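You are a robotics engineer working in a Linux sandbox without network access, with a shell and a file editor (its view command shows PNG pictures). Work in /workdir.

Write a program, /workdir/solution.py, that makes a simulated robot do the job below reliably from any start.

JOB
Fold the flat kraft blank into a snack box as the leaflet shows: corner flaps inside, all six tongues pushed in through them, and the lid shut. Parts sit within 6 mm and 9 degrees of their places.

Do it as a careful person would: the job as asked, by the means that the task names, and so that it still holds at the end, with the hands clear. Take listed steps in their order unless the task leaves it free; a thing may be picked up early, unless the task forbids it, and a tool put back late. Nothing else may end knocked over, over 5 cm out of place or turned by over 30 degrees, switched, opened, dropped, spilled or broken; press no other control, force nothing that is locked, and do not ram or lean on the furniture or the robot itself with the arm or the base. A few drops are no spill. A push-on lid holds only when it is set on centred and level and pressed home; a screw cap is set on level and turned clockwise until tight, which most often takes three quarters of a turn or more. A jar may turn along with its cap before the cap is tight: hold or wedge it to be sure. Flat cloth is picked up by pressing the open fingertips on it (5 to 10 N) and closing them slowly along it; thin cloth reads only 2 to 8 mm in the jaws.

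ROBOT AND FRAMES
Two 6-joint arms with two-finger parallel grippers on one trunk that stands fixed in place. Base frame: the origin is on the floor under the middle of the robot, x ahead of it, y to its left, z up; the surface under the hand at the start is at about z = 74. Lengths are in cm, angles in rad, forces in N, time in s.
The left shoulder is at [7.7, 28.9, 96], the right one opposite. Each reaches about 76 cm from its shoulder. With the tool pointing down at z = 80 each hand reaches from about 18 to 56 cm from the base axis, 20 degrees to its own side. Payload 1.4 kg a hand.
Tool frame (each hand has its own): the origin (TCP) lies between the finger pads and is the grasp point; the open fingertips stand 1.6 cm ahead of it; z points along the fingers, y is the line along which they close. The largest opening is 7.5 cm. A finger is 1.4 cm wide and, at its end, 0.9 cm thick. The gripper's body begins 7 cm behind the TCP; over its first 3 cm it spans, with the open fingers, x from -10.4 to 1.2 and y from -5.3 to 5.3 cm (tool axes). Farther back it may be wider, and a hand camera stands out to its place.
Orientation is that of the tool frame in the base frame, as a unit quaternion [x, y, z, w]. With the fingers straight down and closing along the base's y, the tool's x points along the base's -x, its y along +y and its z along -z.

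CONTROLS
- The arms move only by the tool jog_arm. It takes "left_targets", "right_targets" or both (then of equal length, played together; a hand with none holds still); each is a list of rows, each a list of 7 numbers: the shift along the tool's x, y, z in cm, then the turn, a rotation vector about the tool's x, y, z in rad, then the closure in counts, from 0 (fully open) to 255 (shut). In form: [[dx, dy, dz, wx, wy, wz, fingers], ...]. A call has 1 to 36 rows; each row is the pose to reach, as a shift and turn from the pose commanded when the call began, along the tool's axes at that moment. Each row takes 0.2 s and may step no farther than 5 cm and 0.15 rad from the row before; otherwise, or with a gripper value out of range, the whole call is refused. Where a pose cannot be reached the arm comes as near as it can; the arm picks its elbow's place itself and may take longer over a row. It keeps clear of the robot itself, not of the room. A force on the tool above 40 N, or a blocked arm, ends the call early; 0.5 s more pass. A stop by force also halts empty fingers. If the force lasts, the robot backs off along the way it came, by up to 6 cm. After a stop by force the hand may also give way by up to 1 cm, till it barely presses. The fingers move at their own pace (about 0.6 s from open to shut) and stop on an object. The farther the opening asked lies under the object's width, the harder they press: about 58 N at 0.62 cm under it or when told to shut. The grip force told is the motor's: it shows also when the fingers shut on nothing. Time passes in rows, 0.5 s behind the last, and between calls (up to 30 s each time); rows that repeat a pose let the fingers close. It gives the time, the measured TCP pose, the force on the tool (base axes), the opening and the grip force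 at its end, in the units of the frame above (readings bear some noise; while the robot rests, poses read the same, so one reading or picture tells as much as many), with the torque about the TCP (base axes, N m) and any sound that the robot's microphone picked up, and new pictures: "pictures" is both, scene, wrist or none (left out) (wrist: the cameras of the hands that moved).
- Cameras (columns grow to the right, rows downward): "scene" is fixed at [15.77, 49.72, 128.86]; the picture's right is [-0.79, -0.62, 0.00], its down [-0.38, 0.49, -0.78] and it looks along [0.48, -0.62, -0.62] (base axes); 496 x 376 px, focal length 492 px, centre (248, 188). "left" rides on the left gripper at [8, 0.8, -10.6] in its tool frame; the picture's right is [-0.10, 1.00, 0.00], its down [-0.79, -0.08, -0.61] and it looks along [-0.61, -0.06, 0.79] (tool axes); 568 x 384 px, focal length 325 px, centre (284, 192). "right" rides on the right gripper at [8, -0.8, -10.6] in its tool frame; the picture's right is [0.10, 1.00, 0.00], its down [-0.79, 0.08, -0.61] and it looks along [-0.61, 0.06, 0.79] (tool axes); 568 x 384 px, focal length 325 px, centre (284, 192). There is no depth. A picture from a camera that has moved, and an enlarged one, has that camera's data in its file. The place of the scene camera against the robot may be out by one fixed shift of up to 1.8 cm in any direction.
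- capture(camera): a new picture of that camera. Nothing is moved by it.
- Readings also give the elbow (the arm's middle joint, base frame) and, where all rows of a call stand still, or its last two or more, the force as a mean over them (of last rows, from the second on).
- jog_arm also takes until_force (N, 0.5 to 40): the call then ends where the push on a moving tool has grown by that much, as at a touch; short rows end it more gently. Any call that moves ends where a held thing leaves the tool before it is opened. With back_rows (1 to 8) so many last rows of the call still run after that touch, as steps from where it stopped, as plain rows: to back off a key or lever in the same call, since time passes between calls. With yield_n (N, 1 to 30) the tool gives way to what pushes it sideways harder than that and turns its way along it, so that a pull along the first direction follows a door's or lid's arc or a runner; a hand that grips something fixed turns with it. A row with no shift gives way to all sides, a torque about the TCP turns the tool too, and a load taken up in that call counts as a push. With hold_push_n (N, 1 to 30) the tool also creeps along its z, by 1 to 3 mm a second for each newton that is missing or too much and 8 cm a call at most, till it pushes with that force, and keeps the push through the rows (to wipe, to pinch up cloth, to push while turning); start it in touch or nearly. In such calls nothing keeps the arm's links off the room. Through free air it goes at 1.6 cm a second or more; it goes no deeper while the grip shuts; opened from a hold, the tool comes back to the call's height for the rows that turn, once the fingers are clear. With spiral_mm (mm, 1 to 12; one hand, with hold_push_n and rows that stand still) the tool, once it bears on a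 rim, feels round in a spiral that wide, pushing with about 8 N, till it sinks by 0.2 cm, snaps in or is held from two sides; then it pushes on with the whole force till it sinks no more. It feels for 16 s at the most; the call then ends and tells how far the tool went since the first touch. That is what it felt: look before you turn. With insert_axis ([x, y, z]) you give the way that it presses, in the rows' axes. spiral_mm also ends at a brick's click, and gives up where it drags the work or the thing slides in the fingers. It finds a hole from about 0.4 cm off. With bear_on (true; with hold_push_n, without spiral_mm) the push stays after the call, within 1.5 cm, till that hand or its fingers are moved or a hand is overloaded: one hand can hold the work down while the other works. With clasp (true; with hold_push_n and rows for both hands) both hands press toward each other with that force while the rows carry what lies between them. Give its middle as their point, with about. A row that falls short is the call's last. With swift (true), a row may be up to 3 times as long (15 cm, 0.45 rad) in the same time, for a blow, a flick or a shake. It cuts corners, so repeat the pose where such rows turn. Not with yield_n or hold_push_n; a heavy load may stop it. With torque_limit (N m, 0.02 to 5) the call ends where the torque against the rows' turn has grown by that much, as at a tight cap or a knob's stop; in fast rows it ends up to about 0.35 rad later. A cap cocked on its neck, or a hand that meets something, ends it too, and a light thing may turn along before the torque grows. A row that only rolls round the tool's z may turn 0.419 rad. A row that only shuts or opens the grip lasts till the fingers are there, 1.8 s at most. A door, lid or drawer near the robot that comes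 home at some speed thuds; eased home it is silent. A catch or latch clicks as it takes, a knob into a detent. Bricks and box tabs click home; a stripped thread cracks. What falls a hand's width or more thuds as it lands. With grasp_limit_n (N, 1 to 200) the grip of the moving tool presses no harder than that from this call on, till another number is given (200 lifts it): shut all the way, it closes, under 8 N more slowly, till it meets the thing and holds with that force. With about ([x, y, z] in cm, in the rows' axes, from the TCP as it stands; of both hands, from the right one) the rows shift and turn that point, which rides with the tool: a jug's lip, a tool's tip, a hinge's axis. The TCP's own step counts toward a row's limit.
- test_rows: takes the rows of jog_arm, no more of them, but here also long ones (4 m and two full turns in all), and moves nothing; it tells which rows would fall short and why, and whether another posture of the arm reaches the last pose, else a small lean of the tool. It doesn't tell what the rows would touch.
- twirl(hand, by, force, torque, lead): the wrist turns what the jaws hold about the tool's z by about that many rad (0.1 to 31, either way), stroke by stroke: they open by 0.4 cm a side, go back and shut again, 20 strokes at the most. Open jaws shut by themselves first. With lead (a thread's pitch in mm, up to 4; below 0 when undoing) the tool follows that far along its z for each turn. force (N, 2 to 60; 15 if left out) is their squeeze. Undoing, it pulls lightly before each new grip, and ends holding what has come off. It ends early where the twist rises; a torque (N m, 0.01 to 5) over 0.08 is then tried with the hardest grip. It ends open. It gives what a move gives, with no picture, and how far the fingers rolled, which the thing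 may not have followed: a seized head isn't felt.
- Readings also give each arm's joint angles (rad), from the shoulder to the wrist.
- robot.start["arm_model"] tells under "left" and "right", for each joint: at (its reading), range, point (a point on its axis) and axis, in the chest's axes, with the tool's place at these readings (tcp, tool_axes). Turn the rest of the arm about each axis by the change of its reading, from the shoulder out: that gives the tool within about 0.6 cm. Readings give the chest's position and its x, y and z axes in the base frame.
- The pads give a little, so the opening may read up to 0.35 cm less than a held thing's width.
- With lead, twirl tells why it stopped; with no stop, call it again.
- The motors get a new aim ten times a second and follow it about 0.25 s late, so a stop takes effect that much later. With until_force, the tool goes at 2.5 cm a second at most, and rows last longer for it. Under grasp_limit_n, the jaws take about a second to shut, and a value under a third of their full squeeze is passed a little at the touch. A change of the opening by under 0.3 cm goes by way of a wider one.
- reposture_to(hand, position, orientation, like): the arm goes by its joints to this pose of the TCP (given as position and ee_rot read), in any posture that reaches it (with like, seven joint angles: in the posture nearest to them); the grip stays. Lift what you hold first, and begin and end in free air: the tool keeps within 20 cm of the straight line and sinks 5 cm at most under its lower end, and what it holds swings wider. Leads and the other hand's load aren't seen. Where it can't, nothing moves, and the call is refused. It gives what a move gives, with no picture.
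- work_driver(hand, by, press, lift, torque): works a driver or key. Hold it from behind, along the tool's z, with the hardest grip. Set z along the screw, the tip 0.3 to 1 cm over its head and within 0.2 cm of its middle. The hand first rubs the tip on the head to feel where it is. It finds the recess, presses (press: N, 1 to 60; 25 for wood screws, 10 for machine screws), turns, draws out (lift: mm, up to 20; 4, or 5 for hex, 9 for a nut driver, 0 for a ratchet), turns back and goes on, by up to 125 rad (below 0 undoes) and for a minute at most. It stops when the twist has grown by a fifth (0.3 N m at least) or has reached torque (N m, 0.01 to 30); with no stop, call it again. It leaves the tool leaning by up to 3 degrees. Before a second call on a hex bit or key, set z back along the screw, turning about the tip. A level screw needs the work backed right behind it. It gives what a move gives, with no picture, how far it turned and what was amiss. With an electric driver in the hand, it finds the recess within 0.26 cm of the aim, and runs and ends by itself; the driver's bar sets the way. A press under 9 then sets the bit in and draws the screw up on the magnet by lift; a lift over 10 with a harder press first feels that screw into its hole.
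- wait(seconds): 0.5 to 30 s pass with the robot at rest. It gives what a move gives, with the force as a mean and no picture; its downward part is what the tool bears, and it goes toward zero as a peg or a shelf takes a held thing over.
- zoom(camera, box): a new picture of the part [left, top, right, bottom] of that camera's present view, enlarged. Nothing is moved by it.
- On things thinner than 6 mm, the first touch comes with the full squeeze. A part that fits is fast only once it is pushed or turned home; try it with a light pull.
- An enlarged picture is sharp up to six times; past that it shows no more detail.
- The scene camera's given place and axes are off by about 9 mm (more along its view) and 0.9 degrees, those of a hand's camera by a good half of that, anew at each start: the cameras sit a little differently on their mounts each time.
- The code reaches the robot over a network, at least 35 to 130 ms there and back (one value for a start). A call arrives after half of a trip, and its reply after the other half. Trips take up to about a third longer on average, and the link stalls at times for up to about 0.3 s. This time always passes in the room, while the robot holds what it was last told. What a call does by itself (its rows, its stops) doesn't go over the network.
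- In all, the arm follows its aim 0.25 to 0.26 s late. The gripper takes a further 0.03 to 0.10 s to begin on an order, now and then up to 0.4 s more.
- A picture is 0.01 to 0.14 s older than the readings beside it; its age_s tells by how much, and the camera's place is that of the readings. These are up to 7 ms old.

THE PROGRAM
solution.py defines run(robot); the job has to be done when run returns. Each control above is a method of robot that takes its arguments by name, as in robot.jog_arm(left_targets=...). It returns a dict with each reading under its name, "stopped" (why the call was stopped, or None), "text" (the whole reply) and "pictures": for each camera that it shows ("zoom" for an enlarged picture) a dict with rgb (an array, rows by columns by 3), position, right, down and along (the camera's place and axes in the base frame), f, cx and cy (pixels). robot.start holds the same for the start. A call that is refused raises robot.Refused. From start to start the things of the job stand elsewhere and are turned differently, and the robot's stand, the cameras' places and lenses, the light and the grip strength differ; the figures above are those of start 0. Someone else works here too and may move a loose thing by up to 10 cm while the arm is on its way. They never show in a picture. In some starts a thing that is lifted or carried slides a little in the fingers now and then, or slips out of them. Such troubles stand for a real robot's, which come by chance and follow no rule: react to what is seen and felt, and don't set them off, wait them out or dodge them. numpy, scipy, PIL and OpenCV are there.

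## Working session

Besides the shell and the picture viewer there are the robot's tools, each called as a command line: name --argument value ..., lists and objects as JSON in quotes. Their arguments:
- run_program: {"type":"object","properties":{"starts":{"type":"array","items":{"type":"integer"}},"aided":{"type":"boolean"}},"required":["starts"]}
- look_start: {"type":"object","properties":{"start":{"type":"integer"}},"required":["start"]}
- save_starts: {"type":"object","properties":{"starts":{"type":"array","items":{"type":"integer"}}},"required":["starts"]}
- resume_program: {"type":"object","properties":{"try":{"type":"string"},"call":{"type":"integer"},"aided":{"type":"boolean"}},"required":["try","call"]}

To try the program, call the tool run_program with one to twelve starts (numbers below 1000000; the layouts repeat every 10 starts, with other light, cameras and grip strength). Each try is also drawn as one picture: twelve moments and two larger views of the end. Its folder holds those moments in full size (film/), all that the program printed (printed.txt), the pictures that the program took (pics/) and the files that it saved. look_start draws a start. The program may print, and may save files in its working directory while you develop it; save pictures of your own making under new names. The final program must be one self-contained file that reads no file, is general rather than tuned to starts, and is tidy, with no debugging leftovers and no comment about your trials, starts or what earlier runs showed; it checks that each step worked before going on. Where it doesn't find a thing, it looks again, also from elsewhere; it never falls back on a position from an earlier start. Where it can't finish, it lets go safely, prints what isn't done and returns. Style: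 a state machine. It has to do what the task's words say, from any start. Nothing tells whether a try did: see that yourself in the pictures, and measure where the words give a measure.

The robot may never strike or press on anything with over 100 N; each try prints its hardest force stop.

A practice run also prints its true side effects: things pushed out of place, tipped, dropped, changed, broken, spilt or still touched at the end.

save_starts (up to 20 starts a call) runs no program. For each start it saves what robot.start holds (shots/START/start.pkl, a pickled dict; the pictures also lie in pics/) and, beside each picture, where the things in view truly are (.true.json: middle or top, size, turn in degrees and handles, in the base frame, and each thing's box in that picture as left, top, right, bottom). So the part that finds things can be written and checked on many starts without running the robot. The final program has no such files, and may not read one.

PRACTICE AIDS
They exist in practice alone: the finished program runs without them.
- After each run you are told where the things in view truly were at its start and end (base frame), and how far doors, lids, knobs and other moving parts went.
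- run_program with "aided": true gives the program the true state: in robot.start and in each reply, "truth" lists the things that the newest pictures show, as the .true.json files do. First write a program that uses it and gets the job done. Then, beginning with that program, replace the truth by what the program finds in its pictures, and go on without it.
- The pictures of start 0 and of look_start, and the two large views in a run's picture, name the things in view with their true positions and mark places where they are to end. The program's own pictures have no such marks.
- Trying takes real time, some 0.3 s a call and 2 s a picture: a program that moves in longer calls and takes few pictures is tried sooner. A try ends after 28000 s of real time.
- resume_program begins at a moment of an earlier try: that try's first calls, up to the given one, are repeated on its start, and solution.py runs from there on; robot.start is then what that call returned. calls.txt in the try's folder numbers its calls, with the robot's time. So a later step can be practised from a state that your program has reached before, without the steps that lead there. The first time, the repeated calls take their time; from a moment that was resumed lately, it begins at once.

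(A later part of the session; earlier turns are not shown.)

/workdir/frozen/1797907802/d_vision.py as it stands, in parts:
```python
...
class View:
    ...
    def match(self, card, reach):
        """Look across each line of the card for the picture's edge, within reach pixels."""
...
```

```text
truly, at the end (base frame, cm): kraft snack box lid lip middle [41.7, 20.5, 82.0], turned to 83.0 degrees (shut 90.0, open 0.0); kraft snack box right lid skirt middle [34.0, 14.5, 80.5], turned to 82.4 degrees (shut 90.0, open 0.0); kraft snack box lid middle [41.7, 14.3, 81.9], turned to 77.6 degrees (shut 90.0, open 0.0); kraft snack box right wall middle [34.8, 14.4, 77.1], turned to 90.1 degrees (shut 90.0, open 0.0); kraft snack box front wall middle [41.7, 20.3, 77.2], turned to 88.2 degrees (shut 90.0, open 0.0); kraft snack box left lid corner flap middle [48.1, 19.3, 81.5], turned to 125.1 degrees (shut 90.0, open 0.0); kraft snack box right back corner flap middle [35.0, 10.3, 76.9], turned to 89.5 degrees (shut 90.0, open 0.0); kraft snack box left lid tongue middle [48.9, 18.4, 80.9], turned to 51.6 degrees (shut 36.0, open 0.0); kraft snack box left lid skirt middle [49.3, 14.7, 80.5], turned to 87.8 degrees (shut 90.0, open 0.0); kraft snack box back wall middle [41.8, 8.7, 77.3], turned to 88.2 degrees (shut 90.0, open 0.0); large gold collar middle [48.5, -35.0, 75.7], turned -90.0 degrees; kraft tape roll middle [59.5, 29.5, 75.8], turned -90.0 degrees; tower base middle [49.5, -54.5, 75.7], turned -90.0 degrees; small gold collar middle [66.0, -37.5, 75.5], turned -90.0 degrees; tape dispenser middle [62.4, 46.0, 78.5], turned -90.0 degrees; wide hub middle [71.5, 32.0, 79.9], turned -90.0 degrees
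truly, parts that move: kraft snack box left front corner flap turns from 90 (shut) to 0 (open) degrees: -0 at the start, -0 to 156.6 on the way, 91.9 at the end; kraft snack box left front tongue turns from 65 (shut) to 0 (open) degrees: -0 at the start, -0 to 86.6 on the way, 70.5 at the end; kraft snack box left wall turns from 90 (shut) to 0 (open) degrees: 12 at the start, 12 to 139.3 on the way, 90.2 at the end; kraft snack box front wall turns from 90 (shut) to 0 (open) degrees: 12 at the start, 1.2 to 91.1 on the way, 88.2 at the end; kraft snack box left back tongue turns from 65 (shut) to 0 (open) degrees: -0 at the start, -0 to 88.2 on the way, 68.6 at the end; kraft snack box left lid skirt turns from 90 (shut) to 0 (open) degrees: 12 at the start, 12 to 153.3 on the way, 87.8 at the end; kraft snack box left lid tongue turns from 36 (shut) to 0 (open) degrees: -0 at the start, -0 to 97 on the way, 51.6 at the end; kraft snack box left lid corner flap turns from 90 (shut) to 0 (open) degrees: -0 at the start, -0.1 to 164.7 on the way, 125.1 at the end

start 136: the program ran to its end; ended at 2498 s after 1357 calls; force stops 1, the hardest at 40 N; side effects: none; picture: runs/088_start136/film.png
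truly, at the start (base frame, cm): kraft snack box middle [52.7, -11.2, 74.0], turned 24.0 degrees; kraft snack box left lid corner flap middle [34.0, 8.1, 74.3], turned to -0.0 degrees (shut 90.0, open 0.0); kraft snack box left lid tongue middle [35.4, 4.8, 74.4], turned to -0.0 degrees (shut 36.0, open 0.0); kraft snack box left lid skirt middle [37.2, 1.5, 74.3], turned to 12.0 degrees (shut 90.0, open 0.0); kraft snack box lid lip middle [42.3, 11.9, 74.4], turned to 12.0 degrees (shut 90.0, open 0.0); kraft snack box left front tongue middle [43.7, -19.5, 75.0], turned to -0.0 degrees (shut 65.0, open 0.0); kraft snack box left back tongue middle [40.5, -12.4, 75.0], turned to -0.0 degrees (shut 65.0, open 0.0); kraft snack box lid middle [45.3, 5.2, 74.0], turned to -0.0 degrees (shut 90.0, open 0.0); kraft snack box left wall middle [43.7, -15.2, 74.7], turned to 12.0 degrees (shut 90.0, open 0.0); kraft snack box left back corner flap middle [41.5, -6.9, 74.0], turned to 0.0 degrees (shut 90.0, open 0.0); kraft snack box left front corner flap middle [47.4, -23.0, 74.7], turned to -0.0 degrees (shut 90.0, open 0.0); kraft snack box back wall middle [49.0, -3.1, 74.0], turned to -0.0 degrees (shut 90.0, open 0.0); large gold collar middle [48.5, -35.0, 75.7], turned -90.0 degrees; kraft snack box right lid corner flap middle [50.6, 15.6, 74.3], turned to -0.0 degrees (shut 90.0, open 0.0); kraft snack box right lid tongue middle [52.2, 12.4, 74.4], turned to -0.0 degrees (shut 36.0, open 0.0); kraft snack box right lid skirt middle [53.5, 8.9, 74.3], turned to 12.0 degrees (shut 90.0, open 0.0)
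truly, at the end (base frame, cm): kraft snack box right lid tongue middle [39.9, 11.1, 78.6], turned to 35.5 degrees (shut 36.0, open 0.0); kraft snack box lid lip middle [47.0, 13.6, 78.9], turned to 83.4 degrees (shut 90.0, open 0.0); kraft snack box right lid skirt middle [39.7, 7.3, 79.0], turned to 90.6 degrees (shut 90.0, open 0.0); kraft snack box front wall middle [47.0, 13.3, 77.2], turned to 88.6 degrees (shut 90.0, open 0.0); kraft snack box right wall middle [40.3, 7.3, 77.1], turned to 90.2 degrees (shut 90.0, open 0.0); kraft snack box lid middle [47.2, 7.6, 80.4], turned to 91.3 degrees (shut 90.0, open 0.0); large gold collar middle [48.5, -35.0, 75.7], turned -90.0 degrees; kraft snack box right back corner flap middle [40.6, 3.2, 76.9], turned to 89.7 degrees (shut 90.0, open 0.0); kraft snack box left lid corner flap middle [54.4, 12.2, 78.8], turned to 92.3 degrees (shut 90.0, open 0.0); kraft snack box left lid tongue middle [54.3, 11.5, 78.6], turned to 34.8 degrees (shut 36.0, open 0.0); kraft snack box left lid skirt middle [54.7, 7.8, 79.0], turned to 90.8 degrees (shut 90.0, open 0.0); kraft snack box back wall middle [47.4, 1.8, 77.3], turned to 89.0 degrees (shut 90.0, open 0.0); kraft tape roll middle [59.5, 29.5, 75.8], turned -90.0 degrees; tower base middle [49.5, -54.5, 75.7], turned -90.0 degrees; small gold collar middle [66.0, -37.5, 75.5], turned -90.0 degrees; tape dispenser middle [62.4, 46.0, 78.5], turned -90.0 degrees
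truly, parts that move: kraft snack box left lid corner flap turns from 90 (shut) to 0 (open) degrees: -0 at the start, -0.1 to 158.3 on the way, 92.3 at the end; kraft snack box left lid tongue turns from 36 (shut) to 0 (open) degrees: -0 at the start, -0 to 83.6 on the way, 34.8 at the end; kraft snack box left lid skirt turns from 90 (shut) to 0 (open) degrees: 12 at the start, 12 to 152.6 on the way, 90.8 at the end; kraft snack box lid lip turns from 90 (shut) to 0 (open) degrees: 12 at the start, -0.1 to 91 on the way, 83.4 at the end; kraft snack box left front tongue turns from 65 (shut) to 0 (open) degrees: -0 at the start, -0 to 84.5 on the way, 62.6 at the end; kraft snack box left back tongue turns from 65 (shut) to 0 (open) degrees: -0 at the start, -0 to 78 on the way, 65.3 at the end; kraft snack box lid turns from 90 (shut) to 0 (open) degrees: -0 at the start, -10.4 to 91.3 on the way, 91.3 at the end; kraft snack box left wall turns from 90 (shut) to 0 (open) degrees: 12 at the start, 12 to 137.6 on the way, 90.2 at the end

start 137: the program ran to its end; ended at 1890 s after 1065 calls; force stops 0; side effects: none; picture: runs/088_start137/film.png
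truly, at the start (base frame, cm): kraft snack box middle [44.6, -4.2, 74.0], turned -1.0 degrees; kraft snack box left front corner flap middle [34.7, -12.6, 74.7], turned to -0.0 degrees (shut 90.0, open 0.0); kraft snack box left front tongue middle [32.9, -7.8, 75.0], turned to -0.0 degrees (shut 65.0, open 0.0); kraft snack box front wall middle [44.3, -13.0, 74.7], turned to 11.8 degrees (shut 90.0, open 0.0); large gold collar middle [43.5, -30.0, 75.7], turned -90.0 degrees; kraft snack box left wall middle [34.7, -4.0, 74.7], turned to 11.9 degrees (shut 90.0, open 0.0); kraft snack box left back tongue middle [33.1, 0.0, 75.0], turned to -0.0 degrees (shut 65.0, open 0.0); kraft snack box right front corner flap middle [54.0, -13.1, 74.7], turned to -0.0 degrees (shut 90.0, open 0.0); kraft snack box left back corner flap middle [36.3, 4.5, 74.0], turned to 0.0 degrees (shut 90.0, open 0.0); kraft snack box left lid skirt middle [36.1, 13.9, 74.3], turned to 12.0 degrees (shut 90.0, open 0.0); kraft snack box left lid tongue middle [35.9, 17.7, 74.4], turned to -0.0 degrees (shut 36.0, open 0.0); kraft snack box right front tongue middle [56.0, -8.4, 75.0], turned to -0.0 degrees (shut 65.0, open 0.0); kraft snack box right wall middle [54.4, -4.5, 74.7], turned to 11.9 degrees (shut 90.0, open 0.0); kraft snack box left lid corner flap middle [36.1, 21.2, 74.3], turned to -0.0 degrees (shut 90.0, open 0.0); kraft snack box back wall middle [44.8, 4.7, 74.0], turned to -0.0 degrees (shut 90.0, open 0.0); kraft snack box lid middle [45.0, 13.7, 74.0], turned to -0.0 degrees (shut 90.0, open 0.0)
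truly, at the end (base frame, cm): large gold collar middle [43.5, -30.0, 75.7], turned -90.0 degrees; kraft snack box right lid tongue middle [40.6, 10.3, 78.6], turned to 33.5 degrees (shut 36.0, open 0.0); kraft snack box lid lip middle [47.7, 13.1, 78.9], turned to 83.4 degrees (shut 90.0, open 0.0); kraft snack box right lid skirt middle [40.5, 6.6, 79.0], turned to 90.6 degrees (shut 90.0, open 0.0); kraft snack box front wall middle [47.7, 12.7, 77.2], turned to 88.6 degrees (shut 90.0, open 0.0); kraft snack box right wall middle [41.2, 6.6, 77.1], turned to 90.3 degrees (shut 90.0, open 0.0); kraft snack box lid middle [48.0, 7.0, 80.4], turned to 91.3 degrees (shut 90.0, open 0.0); kraft snack box right back corner flap middle [41.5, 2.5, 76.9], turned to 89.9 degrees (shut 90.0, open 0.0); kraft snack box left lid corner flap middle [55.1, 11.8, 78.8], turned to 92.6 degrees (shut 90.0, open 0.0); kraft snack box left lid tongue middle [55.0, 11.2, 78.5], turned to 37.9 degrees (shut 36.0, open 0.0); kraft tape roll middle [54.5, 34.5, 75.8], turned -90.0 degrees; kraft snack box left lid skirt middle [55.6, 7.4, 79.0], turned to 90.8 degrees (shut 90.0, open 0.0); kraft snack box back wall middle [48.4, 1.2, 77.3], turned to 89.0 degrees (shut 90.0, open 0.0); tower base middle [44.5, -49.5, 75.7], turned -90.0 degrees; small gold collar middle [61.0, -32.5, 75.5], turned -90.0 degrees; wide hub middle [66.5, 37.0, 79.9], turned -90.0 degrees
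truly, parts that move: kraft snack box left front corner flap turns from 90 (shut) to 0 (open) degrees: -0 at the start, -0.1 to 153.2 on the way, 90 at the end; kraft snack box left front tongue turns from 65 (shut) to 0 (open) degrees: -0 at the start, -0 to 89.2 on the way, 69.1 at the end; kraft snack box front wall turns from 90 (shut) to 0 (open) degrees: 11.8 at the start, 0.2 to 91.1 on the way, 88.6 at the end; kraft snack box left wall turns from 90 (shut) to 0 (open) degrees: 11.9 at the start, 11.8 to 138.2 on the way, 90.4 at the end; kraft snack box left back tongue turns from 65 (shut) to 0 (open) degrees: -0 at the start, -0 to 92.8 on the way, 65.1 at the end; kraft snack box right front corner flap turns from 90 (shut) to 0 (open) degrees: -0 at the start, -0.1 to 150.9 on the way, 90 at the end; kraft snack box left back corner flap turns from 90 (shut) to 0 (open) degrees: 0 at the start, 0 to 153 on the way, 90 at the end; kraft snack box left lid skirt turns from 90 (shut) to 0 (open) degrees: 12 at the start, 12 to 153.3 on the way, 90.8 at the end

start 138: the program ran to its end; ended at 1975 s after 1076 calls; force stops 0; side effects: none; picture: runs/088_start138/film.png
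truly, at the start (base frame, cm): kraft snack box middle [51.2, -1.0, 74.0], turned 6.0 degrees; kraft snack box left lid tongue middle [39.9, 19.7, 74.4], turned to -0.0 degrees (shut 36.0, open 0.0); kraft snack box left lid skirt middle [40.5, 16.0, 74.3], turned to 12.0 degrees (shut 90.0, open 0.0); kraft snack box left lid corner flap middle [39.7, 23.3, 74.3], turned to -0.0 degrees (shut 90.0, open 0.0); kraft snack box left front corner flap middle [42.4, -10.5, 74.7], turned to -0.0 degrees (shut 90.0, open 0.0); kraft snack box left front tongue middle [40.1, -6.0, 75.0], turned to -0.0 degrees (shut 65.0, open 0.0); large gold collar middle [48.5, -25.0, 75.7], turned -90.0 degrees; kraft snack box left back corner flap middle [42.0, 6.6, 74.0], turned to 0.0 degrees (shut 90.0, open 0.0); kraft snack box lid lip middle [48.7, 24.1, 74.4], turned to 12.0 degrees (shut 90.0, open 0.0); kraft snack box lid middle [49.5, 16.9, 74.0], turned to -0.0 degrees (shut 90.0, open 0.0); kraft snack box left wall middle [41.4, -2.0, 74.7], turned to 12.0 degrees (shut 90.0, open 0.0); kraft snack box left back tongue middle [39.3, 1.8, 75.0], turned to -0.0 degrees (shut 65.0, open 0.0); kraft snack box front wall middle [52.0, -9.7, 74.7], turned to 12.0 degrees (shut 90.0, open 0.0); kraft snack box back wall middle [50.3, 7.9, 74.0], turned to -0.0 degrees (shut 90.0, open 0.0); kraft snack box right lid skirt middle [58.4, 17.7, 74.3], turned to 12.0 degrees (shut 90.0, open 0.0); kraft snack box right lid tongue middle [58.3, 21.5, 74.4], turned to -0.0 degrees (shut 36.0, open 0.0)
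truly, at the end (base frame, cm): kraft snack box right lid tongue middle [40.2, 10.1, 78.6], turned to 34.4 degrees (shut 36.0, open 0.0); kraft snack box lid lip middle [47.3, 12.7, 78.9], turned to 83.4 degrees (shut 90.0, open 0.0); large gold collar middle [48.5, -25.0, 75.7], turned -90.0 degrees; kraft snack box right lid skirt middle [40.1, 6.3, 79.0], turned to 90.5 degrees (shut 90.0, open 0.0); kraft snack box front wall middle [47.3, 12.4, 77.2], turned to 88.6 degrees (shut 90.0, open 0.0); kraft snack box right wall middle [40.7, 6.3, 77.1], turned to 90.3 degrees (shut 90.0, open 0.0); kraft snack box lid middle [47.6, 6.7, 80.4], turned to 91.3 degrees (shut 90.0, open 0.0); kraft snack box right back corner flap middle [41.0, 2.2, 76.9], turned to 89.9 degrees (shut 90.0, open 0.0); kraft snack box left lid corner flap middle [54.7, 11.3, 78.8], turned to 92.8 degrees (shut 90.0, open 0.0); kraft snack box left lid tongue middle [54.6, 10.7, 78.5], turned to 39.4 degrees (shut 36.0, open 0.0); kraft snack box left lid skirt middle [55.1, 6.9, 79.0], turned to 90.8 degrees (shut 90.0, open 0.0); kraft snack box back wall middle [47.8, 0.8, 77.3], turned to 89.0 degrees (shut 90.0, open 0.0); tower base middle [49.5, -44.5, 75.7], turned -90.0 degrees; kraft tape roll middle [59.5, 39.5, 75.8], turned -90.0 degrees; small gold collar middle [66.0, -27.5, 75.5], turned -90.0 degrees; thumb nut middle [67.0, -41.5, 75.8], turned 90.0 degrees
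truly, parts that move: kraft snack box left lid tongue turns from 36 (shut) to 0 (open) degrees: -0 at the start, -0 to 92.6 on the way, 39.4 at the end; kraft snack box left lid skirt turns from 90 (shut) to 0 (open) degrees: 12 at the start, 12 to 153.3 on the way, 90.8 at the end; kraft snack box left lid corner flap turns from 90 (shut) to 0 (open) degrees: -0 at the start, -0.1 to 159.3 on the way, 92.8 at the end; kraft snack box left front corner flap turns from 90 (shut) to 0 (open) degrees: -0 at the start, -0 to 150.1 on the way, 89.7 at the end; kraft snack box left front tongue turns from 65 (shut) to 0 (open) degrees: -0 at the start, -0 to 90.1 on the way, 65.9 at the end; kraft snack box left back corner flap turns from 90 (shut) to 0 (open) degrees: 0 at the start, 0 to 146.8 on the way, 89.6 at the end; kraft snack box lid lip turns from 90 (shut) to 0 (open) degrees: 12 at the start, 0 to 91.6 on the way, 83.4 at the end; kraft snack box lid turns from 90 (shut) to 0 (open) degrees: -0 at the start, -5.8 to 91.3 on the way, 91.3 at the end

start 139: the program ran to its end; ended at 2046 s after 1111 calls; force stops 0; side effects: none; picture: runs/088_start139/film.png
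truly, at the start (base frame, cm): kraft snack box middle [45.8, -3.4, 74.0], turned -21.0 degrees; kraft snack box left back tongue middle [36.4, 4.5, 75.0], turned to -0.0 degrees (shut 65.0, open 0.0); kraft snack box left back corner flap middle [41.0, 7.6, 74.0], turned to 0.0 degrees (shut 90.0, open 0.0); kraft snack box left wall middle [36.6, 0.2, 74.7], turned to 12.0 degrees (shut 90.0, open 0.0); kraft snack box left front tongue middle [33.6, -2.8, 75.0], turned to -0.0 degrees (shut 65.0, open 0.0); kraft snack box left lid skirt middle [44.0, 16.6, 74.3], turned to 12.0 degrees (shut 90.0, open 0.0); kraft snack box left lid tongue middle [45.0, 20.2, 74.4], turned to -0.0 degrees (shut 36.0, open 0.0); kraft snack box left front corner flap middle [33.7, -7.9, 74.7], turned to -0.0 degrees (shut 90.0, open 0.0); kraft snack box back wall middle [49.0, 4.9, 74.0], turned to -0.0 degrees (shut 90.0, open 0.0); kraft snack box left lid corner flap middle [46.5, 23.4, 74.3], turned to -0.0 degrees (shut 90.0, open 0.0); kraft snack box lid middle [52.3, 13.4, 74.0], turned to -0.0 degrees (shut 90.0, open 0.0); large gold collar middle [43.5, -25.0, 75.7], turned -90.0 degrees; kraft snack box front wall middle [42.6, -11.6, 74.7], turned to 12.0 degrees (shut 90.0, open 0.0); kraft snack box lid lip middle [54.9, 20.2, 74.4], turned to 12.0 degrees (shut 90.0, open 0.0); kraft snack box right back corner flap middle [56.7, 1.5, 74.0], turned to 0.0 degrees (shut 90.0, open 0.0); kraft snack box right wall middle [54.9, -7.0, 74.7], turned to 12.0 degrees (shut 90.0, open 0.0)
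truly, at the end (base frame, cm): kraft snack box right lid tongue middle [39.3, 12.2, 78.5], turned to 39.2 degrees (shut 36.0, open 0.0); large gold collar middle [43.5, -25.0, 75.7], turned -90.0 degrees; kraft snack box lid lip middle [46.2, 15.2, 78.9], turned to 83.3 degrees (shut 90.0, open 0.0); kraft snack box right lid skirt middle [39.3, 8.5, 79.0], turned to 89.7 degrees (shut 90.0, open 0.0); kraft snack box front wall middle [46.2, 14.9, 77.2], turned to 88.6 degrees (shut 90.0, open 0.0); kraft snack box right wall middle [39.9, 8.5, 77.1], turned to 90.1 degrees (shut 90.0, open 0.0); kraft snack box lid middle [46.8, 9.2, 80.4], turned to 91.3 degrees (shut 90.0, open 0.0); kraft snack box right back corner flap middle [40.4, 4.5, 76.9], turned to 89.4 degrees (shut 90.0, open 0.0); kraft snack box left lid corner flap middle [53.7, 14.2, 78.8], turned to 92.6 degrees (shut 90.0, open 0.0); kraft snack box left lid tongue middle [53.6, 13.6, 78.6], turned to 37.0 degrees (shut 36.0, open 0.0); tower base middle [44.5, -44.5, 75.7], turned -90.0 degrees; kraft snack box left lid skirt middle [54.3, 9.9, 79.0], turned to 90.8 degrees (shut 90.0, open 0.0); kraft snack box back wall middle [47.3, 3.4, 77.3], turned to 89.0 degrees (shut 90.0, open 0.0); kraft tape roll middle [54.5, 39.5, 75.8], turned -90.0 degrees; small gold collar middle [61.0, -27.5, 75.5], turned -90.0 degrees; thumb nut middle [62.0, -41.5, 75.8], turned 90.0 degrees
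truly, parts that move: kraft snack box left back tongue turns from 65 (shut) to 0 (open) degrees: -0 at the start, -0 to 99.5 on the way, 71.1 at the end; kraft snack box left back corner flap turns from 90 (shut) to 0 (open) degrees: 0 at the start, 0 to 146.3 on the way, 89.6 at the end; kraft snack box left wall turns from 90 (shut) to 0 (open) degrees: 12 at the start, 12 to 137.5 on the way, 90.1 at the end; kraft snack box left front tongue turns from 65 (shut) to 0 (open) degrees: -0 at the start, -0 to 77.9 on the way, 65.2 at the end; kraft snack box left lid skirt turns from 90 (shut) to 0 (open) degrees: 12 at the start, 12 to 148.8 on the way, 90.8 at the end; kraft snack box left lid tongue turns from 36 (shut) to 0 (open) degrees: -0 at the start, -0 to 92.2 on the way, 37 at the end; kraft snack box left front corner flap turns from 90 (shut) to 0 (open) degrees: -0 at the start, -0.1 to 149.7 on the way, 89.8 at the end; kraft snack box back wall turns from 90 (shut) to 0 (open) degrees: -0 at the start, -1.5 to 90.9 on the way, 89 at the end
```

```bash
cd /workdir && grep -E "MIDWAY|TROUBLE|RESULT|FINAL" runs/088_*/log.txt | cut -c6-170; python3 - <<'E'
import glob,re,collections
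R=collections.defaultdict(list)
for f in sorted(glob.glob('runs/088_*/log.txt')):
    st=None
    for l in open(f):
        if l.startswith('STATE'): st=' '.join(l.split()[2:4]).split(' t=')[0]
        m=re.match(r'\s+confirm (\w+) (\d+) (\d+) (\S+)',l)
        if m: R[st,m[1]].append('%s/%d'%(m[4],int(m[3])))
for k,v in R.items(): print(k,*v)
E
```

```text
088_start130/log.txt:MIDWAY ('stand_up', None, (1, -3, 6))
088_start130/log.txt:MIDWAY moved [ 0.97 -2.11 -0.  ]
088_start130/log.txt:RESULT None
088_start130/log.txt:FINAL OK floor=89 front=89 lid=92 lip=83 wallL=90 frontflapL=90 backflapL=90 skirtL=91 lidflapL=92 fronttongueL=67? backtongueL=65? lidtongueL=3
088_start131/log.txt:MIDWAY ('set_lid_flap', 'lidflapL', (0, 3, 5))
088_start131/log.txt:MIDWAY moved [ 0.09  3.46 -0.  ]
088_start131/log.txt:TROUBLE 722 the fingers do not catch the card's edge < set_lid_flap set_upright fold lift catch
088_start131/log.txt:RESULT None
088_start131/log.txt:FINAL OK floor=89 front=89 lid=91 lip=84 wallL=90 frontflapL=90 backflapL=90 skirtL=91 lidflapL=92 fronttongueL=68? backtongueL=70? lidtongueL=3
088_start132/log.txt:MIDWAY ('shut_lid', None, (2, -2, -6))
088_start132/log.txt:MIDWAY moved [ 1.17 -1.99 -0.03]
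088_start132/log.txt:RESULT None
088_start132/log.txt:FINAL OK floor=89 front=89 lid=91 lip=84 wallL=90 frontflapL=90? backflapL=90 skirtL=88 lidflapL=93 fronttongueL=66 backtongueL=69? lidtongueL=3
088_start133/log.txt:MIDWAY ('set_corner_flap', 'backflapL', (2, 2, 0))
088_start133/log.txt:MIDWAY moved [ 2.27  2.15 -0.02]
088_start133/log.txt:TROUBLE 261 the fingers do not catch the card's edge < set_corner_flap set_upright fold lift catch
088_start133/log.txt:RESULT None
088_start133/log.txt:FINAL OK floor=89 front=89 lid=91 lip=83 wallL=90 frontflapL=90? backflapL=89 skirtL=88 lidflapL=91 fronttongueL=67 backtongueL=66? lidtongueL=4
088_start134/log.txt:MIDWAY ('slide_out', None, (2, -3, -6))
088_start134/log.txt:MIDWAY moved [ 2.06 -3.36 -0.02]
088_start134/log.txt:RESULT None
088_start134/log.txt:FINAL OK floor=89 front=89 lid=91 lip=83 wallL=90 frontflapL=90? backflapL=90 skirtL=91 lidflapL=92 fronttongueL=67 backtongueL=69? lidtongueL=3
088_start135/log.txt:MIDWAY ('push_lid_tongue', 'lidtongueL', (-2, -5, -8))
088_start135/log.txt:MIDWAY moved [-2.19 -5.9  -0.  ]
088_start135/log.txt:TROUBLE 776 the card is not where it was < push_lid_tongue poke sight
088_start135/log.txt:RESULT shut lid
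088_start135/log.txt:FINAL BAD lid,lidflapL,lidtongueL floor=88 front=88 lid=78 lip=83 wallL=90 frontflapL=92 backflapL=90 skirtL=88 lidflapL=125 fronttongueL=70 bac
088_start136/log.txt:TROUBLE 508 a move ended early: time_s: 915.8 left_position: [39.39, 0.09, 87.82] left_ee_rot: [0.704, 0.678, -0.128, 0.164] left_force: [-2.7, 
088_start136/log.txt:TROUBLE 534 a move ended early: stopped in row 3 (left hand): the force on the tool passed its limit at 40 N (the readings are from after the st
088_start136/log.txt:TROUBLE 581 the card is not to be seen < set_corner_flap set_upright survey
088_start136/log.txt:TROUBLE 608 the front wall does not rise < roll_up
088_start136/log.txt:TROUBLE 624 the card is not to be seen < look_again survey
088_start136/log.txt:TROUBLE 667 a move ended early: time_s: 1241.7 left_position: [40.75, -0.07, 87.99] left_ee_rot: [0.682, 0.674, -0.18, 0.221] left_force: [-1.6,
088_start136/log.txt:TROUBLE 706 the card is not to be seen < lean_wall set_upright survey
088_start136/log.txt:TROUBLE 750 the left hand has no way to reach the card < lean_wall set_upright lean_out pinch_stroke choose
088_start136/log.txt:MIDWAY ('tuck_flap', 'frontflapL', (4, -6, 8))
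088_start136/log.txt:MIDWAY moved [ 4.52 -5.71 -0.04]
088_start136/log.txt:TROUBLE 1224 the card is not where it was < tuck_flap pinch confirm
088_start136/log.txt:RESULT None
088_start136/log.txt:FINAL OK floor=89 front=89 lid=91 lip=83 wallL=90 frontflapL=90 backflapL=90 skirtL=91 lidflapL=92 fronttongueL=63? backtongueL=65? lidtongueL=3
088_start137/log.txt:MIDWAY ('push_lid_tongue', 'lidtongueR', (1, 3, 5))
088_start137/log.txt:MIDWAY moved [0.93 3.49 0.  ]
088_start137/log.txt:TROUBLE 727 the card is not where it was < push_lid_tongue poke sight
088_start137/log.txt:RESULT None
088_start137/log.txt:FINAL OK floor=89 front=89 lid=91 lip=83 wallL=90 frontflapL=90 backflapL=90 skirtL=91 lidflapL=93 fronttongueL=69? backtongueL=65? lidtongueL=3
088_start138/log.txt:MIDWAY ('lean_wall', 'wallR', (3, 0, 5))
088_start138/log.txt:MIDWAY moved [ 3.26  0.5  -0.03]
088_start138/log.txt:TROUBLE 560 the front wall does not rise < roll_up
088_start138/log.txt:RESULT None
088_start138/log.txt:FINAL BAD backtongueR floor=89 front=89 lid=91 lip=83 wallL=90 frontflapL=90 backflapL=90 skirtL=91 lidflapL=93 fronttongueL=66 backtongueL=71? 
088_start139/log.txt:MIDWAY ('roll_up', None, (2, 2.5, -5))
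088_start139/log.txt:MIDWAY moved [ 2.17  2.38 -0.01]
088_start139/log.txt:TROUBLE 615 the front wall does not rise < roll_up
088_start139/log.txt:RESULT None
088_start139/log.txt:FINAL OK floor=89 front=89 lid=91 lip=83 wallL=90 frontflapL=90? backflapL=90 skirtL=91 lidflapL=93 fronttongueL=65 backtongueL=71? lidtongueL=3
('place', 'left') 0.99/488 0.99/460 0.98/509 1.0/504 1.0/419 0.99/498 0.98/511 1.0/437 0.99/438 1.0/549 1.0/463 1.0/395 1.0/460 0.94/633 1.0/328 1.0/410 0.96/413
('set_corner_flap frontflapL', 'left') 1.0/303 1.0/288 1.0/311 1.0/275 1.0/297 1.0/293 1.0/278 0.96/250 1.0/319 1.0/303 1.0/296
('set_corner_flap frontflapR', 'right') 0.99/255 0.98/320 0.98/285 0.97/342 0.99/329 0.98/348 0.98/291 0.67/209 1.0/402 0.99/410 0.99/268
('set_corner_flap backflapL', 'left') 0.99/542 0.98/576 0.98/608 0.51/565 0.99/543 0.96/604 0.99/562 0.99/548 0.99/555 0.93/620 0.98/560 0.98/599
('set_corner_flap backflapR', 'right') 0.99/541 0.97/514 0.97/485 0.97/520 0.97/680 0.99/506 0.97/538 0.99/545 0.97/584 0.99/551
('bend_tongues wallR', 'right') 0.98/416 0.98/449 0.98/406 1.0/397 0.95/456 0.98/458 0.8/411 0.99/492 0.97/448 0.97/436 0.98/458 0.97/533 0.94/407 0.99/430 0.99/424
('lean_wall wallR', 'right') 0.98/445 0.98/416 0.98/372 0.97/433 0.96/420 0.99/413 0.98/494 0.94/370 0.52/396 0.57/395 0.98/454 0.56/479 0.98/445 0.99/440
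('lean_wall wallR', 'left') 0.95/338 0.96/401 0.97/456 0.96/365 0.97/338 0.91/388 0.94/279 0.9/251 0.78/295 0.96/293 0.75/371 0.93/370 0.95/371
('bend_tongues wallL', 'left') 0.97/550 0.97/439 0.96/433 0.96/482 0.97/477 0.97/534 0.98/446 0.96/497 0.95/543 0.97/615 0.96/436 0.93/432 0.97/535 0.97/316
('lean_wall wallL', 'left') 0.94/455 0.95/426 0.92/434 0.97/433 0.96/435 0.95/492 0.96/389 0.97/515 0.94/429 0.96/430
('lean_wall wallL', 'right') 0.93/276 0.94/280 0.94/260 0.92/310 0.96/276 0.97/246 0.97/270 0.94/287 0.93/252 0.94/257 0.97/524
('roll_up', 'right') 0.98/462 0.96/311 0.99/359 0.97/389 0.99/420 0.99/339 0.98/393 0.98/405 0.67/386 0.93/381 0.96/426 0.99/372 0.97/426 0.95/301 0.5/379 0.98/438
('shut_wall wallR', 'right') 1.0/258 0.96/389 0.96/367 0.96/493 0.98/525 0.96/456 1.0/249 1.0/256 0.99/255 0.95/434 0.96/373
('slide_out', 'left') 0.95/474 0.97/500 0.97/389 0.97/514 0.97/472 0.68/457 0.99/327 0.94/508 0.96/508 0.95/511 0.95/474 0.97/470 0.97/458
('slide_out', 'right') 0.95/459 0.97/432 0.92/339 0.99/386 0.9/435 0.64/486 0.96/414 0.95/422 0.95/491 0.96/454 0.97/342 0.96/443 0.98/437
('set_skirt skirtR', 'right') 0.95/521 0.97/411 0.96/414 0.94/518 0.99/442 0.99/459 0.96/551 0.95/548 0.97/423 0.97/536 0.89/621 0.94/593 0.98/446 0.96/583 0.94/406 0.97/600 0.95/562
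('set_skirt skirtL', 'left') 0.95/559 0.96/515 0.96/453 0.97/450 0.94/523 0.97/539 0.97/481 0.93/412 0.96/567 0.96/521 0.96/432 0.96/520
('set_lid_flap lidflapR', 'right') 0.96/418 0.93/429 0.97/352 0.98/366 0.93/492 0.93/418 0.9/711 0.93/416 0.94/419 0.92/419 0.93/414 0.93/480 0.93/480 0.94/443
('set_lid_flap lidflapL', 'left') 0.94/391 0.82/460 0.92/368 0.94/408 0.94/374 0.93/387 0.91/435 0.92/417 0.8/577 0.92/474 0.94/555 0.89/555 0.86/558 0.93/377 0.96/400
('push_lid_tongue lidtongueR', 'left') 0.88/494 0.91/648 0.89/692 0.91/610 0.9/648 0.9/647 0.85/684 0.71/684 0.89/726 0.9/557 0.88/467
('push_lid_tongue lidtongueR', 'right') 0.92/456 0.92/476 0.97/334 0.92/423 0.93/437 0.96/500 0.94/444 0.54/447 0.96/435 0.97/451 0.97/478
('push_lid_tongue lidtongueL', 'left') 0.96/433 0.97/433 0.92/492 0.97/514 0.98/406 0.52/577 0.93/471 0.92/520 0.95/549 0.97/528 0.99/529 0.93/259
('check_tongue lidtongueL', 'left') 0.98/409
('check_tongue lidtongueL', 'right') 0.89/409
('stand_up', 'left') 0.56/485 0.93/537 0.9/730 0.91/749 0.92/746 0.95/686 0.86/711 0.89/746 0.91/810 0.93/677 0.9/600
('tuck_flap frontflapR', 'left') 0.81/298 0.93/334 0.67/521 0.88/351 0.85/302 0.89/471 0.84/427 0.84/421 0.82/390 0.72/465 0.88/367 0.86/241
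('tuck_flap frontflapL', 'left') 0.82/405 0.86/365 0.9/375 0.82/397 0.84/418 0.89/299 0.84/538 0.38/546 0.88/402 0.9/445 0.91/556 0.93/450 0.81/347
('shut_lid', 'left') 0.93/176 0.95/146 0.66/177 0.9/161 0.93/150 0.97/150 0.86/196 0.99/136 0.91/136 0.98/136 0.97/148 0.9/136 0.98/129 0.98/132 0.96/133 0.9/148 0.9/177 0.91/168 0.94/177
('press_rim lip', 'right') 0.94/124 0.99/142 0.98/124 0.97/126 1.0/131 0.97/141 0.78/177 0.94/144 1.0/118
('set_lid_flap lidflapR', 'left') 0.96/374 0.91/563 0.9/545
('set_corner_flap frontflapR', 'left') 0.98/569
('shut_wall wallR', 'left') 0.98/494
('check_tongue lidtongueR', 'left') 0.94/444
('check_tongue lidtongueR', 'right') 0.96/378
('set_skirt skirtR', 'left') 0.87/708
('set_lid_flap lidflapL', 'right') 0.97/359 0.87/838
('check_tongue fronttongueR', 'left') 0.96/638
```

```bash
cd /workdir && grep -vE "calib|^   edge|begun|risen|^(left|right)_(ee|mom|open|grip|elb)|^chest" runs/088_start136/log.txt | cut -c1-250 | sed -n 1,175p
```

```text
STATE 0 find  t=0 cpu=1
   found [788 839] [ 50.07 -10.13  74.03]
   sight (782, 803) [ 0.09 -0.02 -0.04]
  TABLE edge 36.0 end 20.5 foot 74.9 slope -0.11 low 332 ymax -28.0
STATE 77 place  t=129 cpu=19
   drag right wallL 19 True -10.5
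   confirm left 435 438 0.99
  SEEN 105 t=177 (1808, 1842) [49.7  0. ] 90.5 lid=-5
STATE 105 set_corner_flap frontflapL t=177 cpu=22
   confirm left 278 278 1.0
  SEEN 134 t=238 (1436, 1460) [49.8 -0.1] 91.1 front=5 frontflapL=88
STATE 134 set_corner_flap frontflapR t=238 cpu=25
   confirm right 286 291 0.98
   LAG left [-0.37  0.27 -0.46] 1022 [0.36 1.16 0.79 0.8  1.76 0.3 ]
   REST left [-0.41  0.17 -0.5 ]
  SEEN 164 t=286 (1451, 1472) [49.8 -0. ] 91.0 frontflapR=88
STATE 164 set_corner_flap backflapL t=286 cpu=28
   confirm left 542 548 0.99
  SEEN 195 t=333 (1431, 1455) [49.8 -0. ] 91.1 lid=-5 backflapL=4
STATE 195 set_corner_flap backflapL t=333 cpu=30
   confirm left 548 555 0.99
  SEEN 223 t=380 (1414, 1441) [49.8  0. ] 91.2
STATE 223 set_corner_flap backflapR t=380 cpu=32
   confirm right 521 538 0.97
  SEEN 251 t=428 (1400, 1449) [49.7 -0. ] 91.2
STATE 251 bend_tongues wallR t=428 cpu=34
   confirm right 487 492 0.99
   sight (198, 215) [-0.03 -0.14  0.08] 78.5
   sight (263, 297) [ 0.04 -0.16  0.13] 74.7
  SEEN 308 t=554 (1256, 1326) [49.7 -0. ] 90.9 wallR=74 backtongueR=65(56)
STATE 308 check_tongue fronttongueR t=554 cpu=37
   gauge fronttongueR 67 21.2
   GAUGE fronttongueR 65.5 65.2
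STATE 312 check_tongue backtongueR t=565 cpu=38
   gauge backtongueR 58 19.35
   GAUGE backtongueR 56.5 56.2
STATE 315 bend_tongues wallR t=577 cpu=38
   confirm right 435 448 0.97
   sight (276, 292) [-0.02 -0.09  0.17] 74.1
  SEEN 348 t=672 (1267, 1330) [49.7 -0. ] 90.9 backtongueR=65(70)
STATE 348 check_tongue backtongueR t=672 cpu=40
   gauge backtongueR 70 19.55
   GAUGE backtongueR 68.5 69.6
STATE 352 lean_wall wallR t=677 cpu=41
   LAG right [-0.27 -0.14 -0.45] 1043 [0.49 1.09 0.92 0.91 1.48 0.23]
   REST right [-0.17 -0.28 -0.45]
   confirm right 485 494 0.98
   confirm left 261 279 0.94
  SEEN 378 t=704 (1260, 1323) [49.7 -0. ] 90.9
STATE 378 bend_tongues wallL t=704 cpu=43
   confirm left 516 543 0.95
   sight (273, 280) [-0.08  0.1   0.04] 80.0
   sight (334, 354) [-0.08  0.1   0.11] 74.9
  SEEN 444 t=779 (1282, 1329) [49.8 -0.2] 91.0 backtongueL=65(62)
STATE 444 check_tongue fronttongueL t=779 cpu=46
   LAG left [ 0.7  -0.36  0.77] 1052 [ 0.6   0.67  1.31  0.7   1.38 -0.45]
   REST left [ 0.32 -0.13  0.32]
   gauge fronttongueL 64 19.89
   GAUGE fronttongueL 62.5 62.7
STATE 450 check_tongue backtongueL t=783 cpu=47
   gauge backtongueL 64 19.32
   GAUGE backtongueL 62.5 62.5
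STATE 454 lean_wall wallL t=787 cpu=47
   confirm left 372 389 0.96
   confirm right 263 270 0.97
  SEEN 482 t=818 (1178, 1227) [49.7 -0. ] 91.1 wallL=62
STATE 482 roll_up  t=818 cpu=49
   confirm right 384 393 0.98
   roll 0.72 [-0.34 -0.51  0.3 ]
   roll 15.6 [-0.28 -0.62  0.17]
   roll 30.48 [-0.5  -0.56  0.06]
   roll 45.36 [-1.12 -0.53  0.02]
   roll 60.24 [-2.28 -0.37 -0.37]
   roll 75.12 [-2.57 -0.26 -0.98]
   roll 90.0 [-0.08 -0.4  -0.23]
   rolled [-0.26 -0.25 -0.2 ] [-0.23 -0.14 -0.37]
  NOTE 508 None ['right hand out of reach, approached as far as the arm can: row 5 (row 5: the arm would meet the other arm; short by 1.3 cm and 0.035 rad)']
TROUBLE 508 a move ended early: time_s: 915.8 left_position: [39.39, 0.09, 87.82] left_ee_rot: [0.704, 0.678, -0.128, 0.164] left_force: [-2.7, 1.6, 1.4] left_moment: [-0.1, 0.01, 0.0] left_opening: 0.02 left_gri < roll_up park go play
roll up: a move ended early: time_s: 915.8
left_position: [39.39, 0.09, 87.82]
left_force: [-2.7, 1.6, 1.4]
left_joint angles: [0.696, 0.55, 0.0, 1.529, 0.752, 1.283, -0.866]
right_position: [31.2, -3.3, 89.85]
right_force: [-2.9, -2.1, -0.4]
right_joint angles: [0.927, 0.096, 0.0, 2.126, 0.426, 1.618, -0.869]
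right hand out of reach, approached as far as the arm can: row 5 (row 5: the arm would meet the other arm; short by 1.3 cm and 0.035 rad)
right joints allow a turn about the tool's z of: [0.0, -1.047]
STATE 514 look_again  t=888 cpu=63
  SEEN 522 t=895 (1621, 1687) [49.6  0.5] 91.2 floor=21 front=54 lid=-8 wallL=66 wallR=66
STATE 522 roll_up  t=895 cpu=65
   confirm right 398 405 0.98
   LAG left [ 0.42 -0.24  0.81] 1062 [ 0.45  1.19  0.4   1.1   1.15 -1.09]
   REST left [-0.98  0.36 -1.14]
  NOTE 534 stopped in row 3 (left hand): the force on the tool passed its limit at 40 N (the readings are from after the stop); the commanded pose is now the measured one ['stops so far: 1, the hardest at 40 N', 'stopped in row 3 (left hand): the for
TROUBLE 534 a move ended early: stopped in row 3 (left hand): the force on the tool passed its limit at 40 N (the readings are from after the stop); the commanded pose is now the measured one < roll_up lift catch move play
roll up: a move ended early: stopped in row 3 (left hand): the force on the tool passed its limit at 40 N (the readings are from after the stop); the commanded pose is now the measured one
  NOTE 535 None ['stops so far: 1, the hardest at 40 N']
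  NOTE 536 None ['stops so far: 1, the hardest at 40 N']
  NOTE 537 None ['stops so far: 1, the hardest at 40 N']
  NOTE 538 None ['stops so far: 1, the hardest at 40 N']
  NOTE 539 None ['stops so far: 1, the hardest at 40 N']
  NOTE 540 None ['stops so far: 1, the hardest at 40 N']
  NOTE 541 None ['stops so far: 1, the hardest at 40 N']
STATE 541 look_again  t=912 cpu=66
  NOTE 542 None ['stops so far: 1, the hardest at 40 N']
   LAG left [ 0.8  -0.36  0.46] 0 [ 0.25 -0.06  2.13  0.75  1.53 -0.14]
  NOTE 543 None ['stops so far: 1, the hardest at 40 N']
  NOTE 544 None ['stops so far: 1, the hardest at 40 N']
   REST left [ 0.53 -0.32  0.22]
  NOTE 545 None ['stops so far: 1, the hardest at 40 N']
  NOTE 546 None ['stops so far: 1, the hardest at 40 N']
  NOTE 547 None ['stops so far: 1, the hardest at 40 N']
  NOTE 549 None ['stops so far: 1, the hardest at 40 N']
  NOTE 550 None ['stops so far: 1, the hardest at 40 N']
  SEEN 551 t=928 (1274, 1658) [48.6 -0.3] 91.6 floor=20(1) front=93(51) wallL=63(66) wallR=58(66) frontflapR=57(87)
STATE 551 set_corner_flap frontflapR t=928 cpu=73
  NOTE 552 None ['stops so far: 1, the hardest at 40 N']
  NOTE 553 None ['stops so far: 1, the hardest at 40 N']
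  NOTE 554 None ['stops so far: 1, the hardest at 40 N']
   confirm right 139 209 0.67
  NOTE 556 None ['stops so far: 1, the hardest at 40 N']
  NOTE 557 None ['stops so far: 1, the hardest at 40 N']
  NOTE 558 None ['stops so far: 1, the hardest at 40 N']
   LAG left [-0.3   0.11 -0.64] 3 [0.27 1.01 0.81 0.98 1.31 0.33]
  NOTE 559 None ['stops so far: 1, the hardest at 40 N']
   REST left [-0.29  0.11 -0.62]
  NOTE 560 None ['stops so far: 1, the hardest at 40 N']
  NOTE 561 None ['stops so far: 1, the hardest at 40 N']
  NOTE 562 None ['stops so far: 1, the hardest at 40 N']
  NOTE 563 None ['stops so far: 1, the hardest at 40 N']
  NOTE 564 None ['stops so far: 1, the hardest at 40 N']
  NOTE 565 None ['stops so far: 1, the hardest at 40 N']
  NOTE 566 None ['stops so far: 1, the hardest at 40 N']
  NOTE 567 None ['stops so far: 1, the hardest at 40 N']
  NOTE 568 None ['stops so far: 1, the hardest at 40 N']
  NOTE 569 None ['stops so far: 1, the hardest at 40 N']
  NOTE 570 None ['stops so far: 1, the hardest at 40 N']
  NOTE 571 None ['stops so far: 1, the hardest at 40 N']
  NOTE 572 None ['stops so far: 1, the hardest at 40 N']
  NOTE 573 None ['stops so far: 1, the hardest at 40 N']
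  NOTE 574 None ['stops so far: 1, the hardest at 40 N']
  NOTE 575 None ['stops so far: 1, the hardest at 40 N']
  NOTE 576 None ['stops so far: 1, the hardest at 40 N']
  NOTE 577 None ['stops so far: 1, the hardest at 40 N']
  NOTE 579 None ['stops so far: 1, the hardest at 40 N']
  NOTE 580 None ['stops so far: 1, the hardest at 40 N']
  SEEN 581 t=975 (965, 1327) [48.5 -0.3] 91.7 floor=17(1) front=69(51) wallL=63(66) frontflapL=93(88) wallR=60(66) frontflapR=89(87)
TROUBLE 581 the card is not to be seen < set_corner_flap set_upright survey
set corner flap frontflapR: the card is not to be seen
  NOTE 582 None ['stops so far: 1, the hardest at 40 N']
  NOTE 583 None ['stops so far: 1, the hardest at 40 N']
  NOTE 584 None ['stops so far: 1, the hardest at 40 N']
  NOTE 585 None ['stops so far: 1, the hardest at 40 N']
STATE 585 look_again  t=980 cpu=83
  NOTE 586 None ['stops so far: 1, the hardest at 40 N']
  NOTE 587 None ['stops so far: 1, the hardest at 40 N']
  NOTE 588 None ['stops so far: 1, the hardest at 40 N']
  NOTE 589 None ['stops so far: 1, the hardest at 40 N']
  NOTE 591 None ['stops so far: 1, the hardest at 40 N']
  NOTE 592 None ['stops so far: 1, the hardest at 40 N']
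  SEEN 593 t=999 (1266, 1685) [48.5 -0.3] 91.6 floor=18(1) front=43? wallL=62(66) frontflapL=85? wallR=60(66)
STATE 593 roll_up  t=999 cpu=93
  NOTE 594 None ['stops so far: 1, the hardest at 40 N']
  NOTE 595 None ['stops so far: 1, the hardest at 40 N']
  NOTE 596 None ['stops so far: 1, the hardest at 40 N']
   confirm right 258 386 0.67
  NOTE 598 None ['stops so far: 1, the hardest at 40 N']
  NOTE 599 None ['stops so far: 1, the hardest at 40 N']
  NOTE 600 None ['stops so far: 1, the hardest at 40 N']
   LAG left [ 0.26 -0.04  0.72] 9 [ 0.47  1.18  0.48  1.01  1.17 -1.08]
  NOTE 601 None ['stops so far: 1, the hardest at 40 N']
  NOTE 602 None ['stops so far: 1, the hardest at 40 N']
  NOTE 603 None ['stops so far: 1, the hardest at 40 N']
   REST left [-0.02  0.05 -0.08]
  NOTE 604 None ['stops so far: 1, the hardest at 40 N']
```

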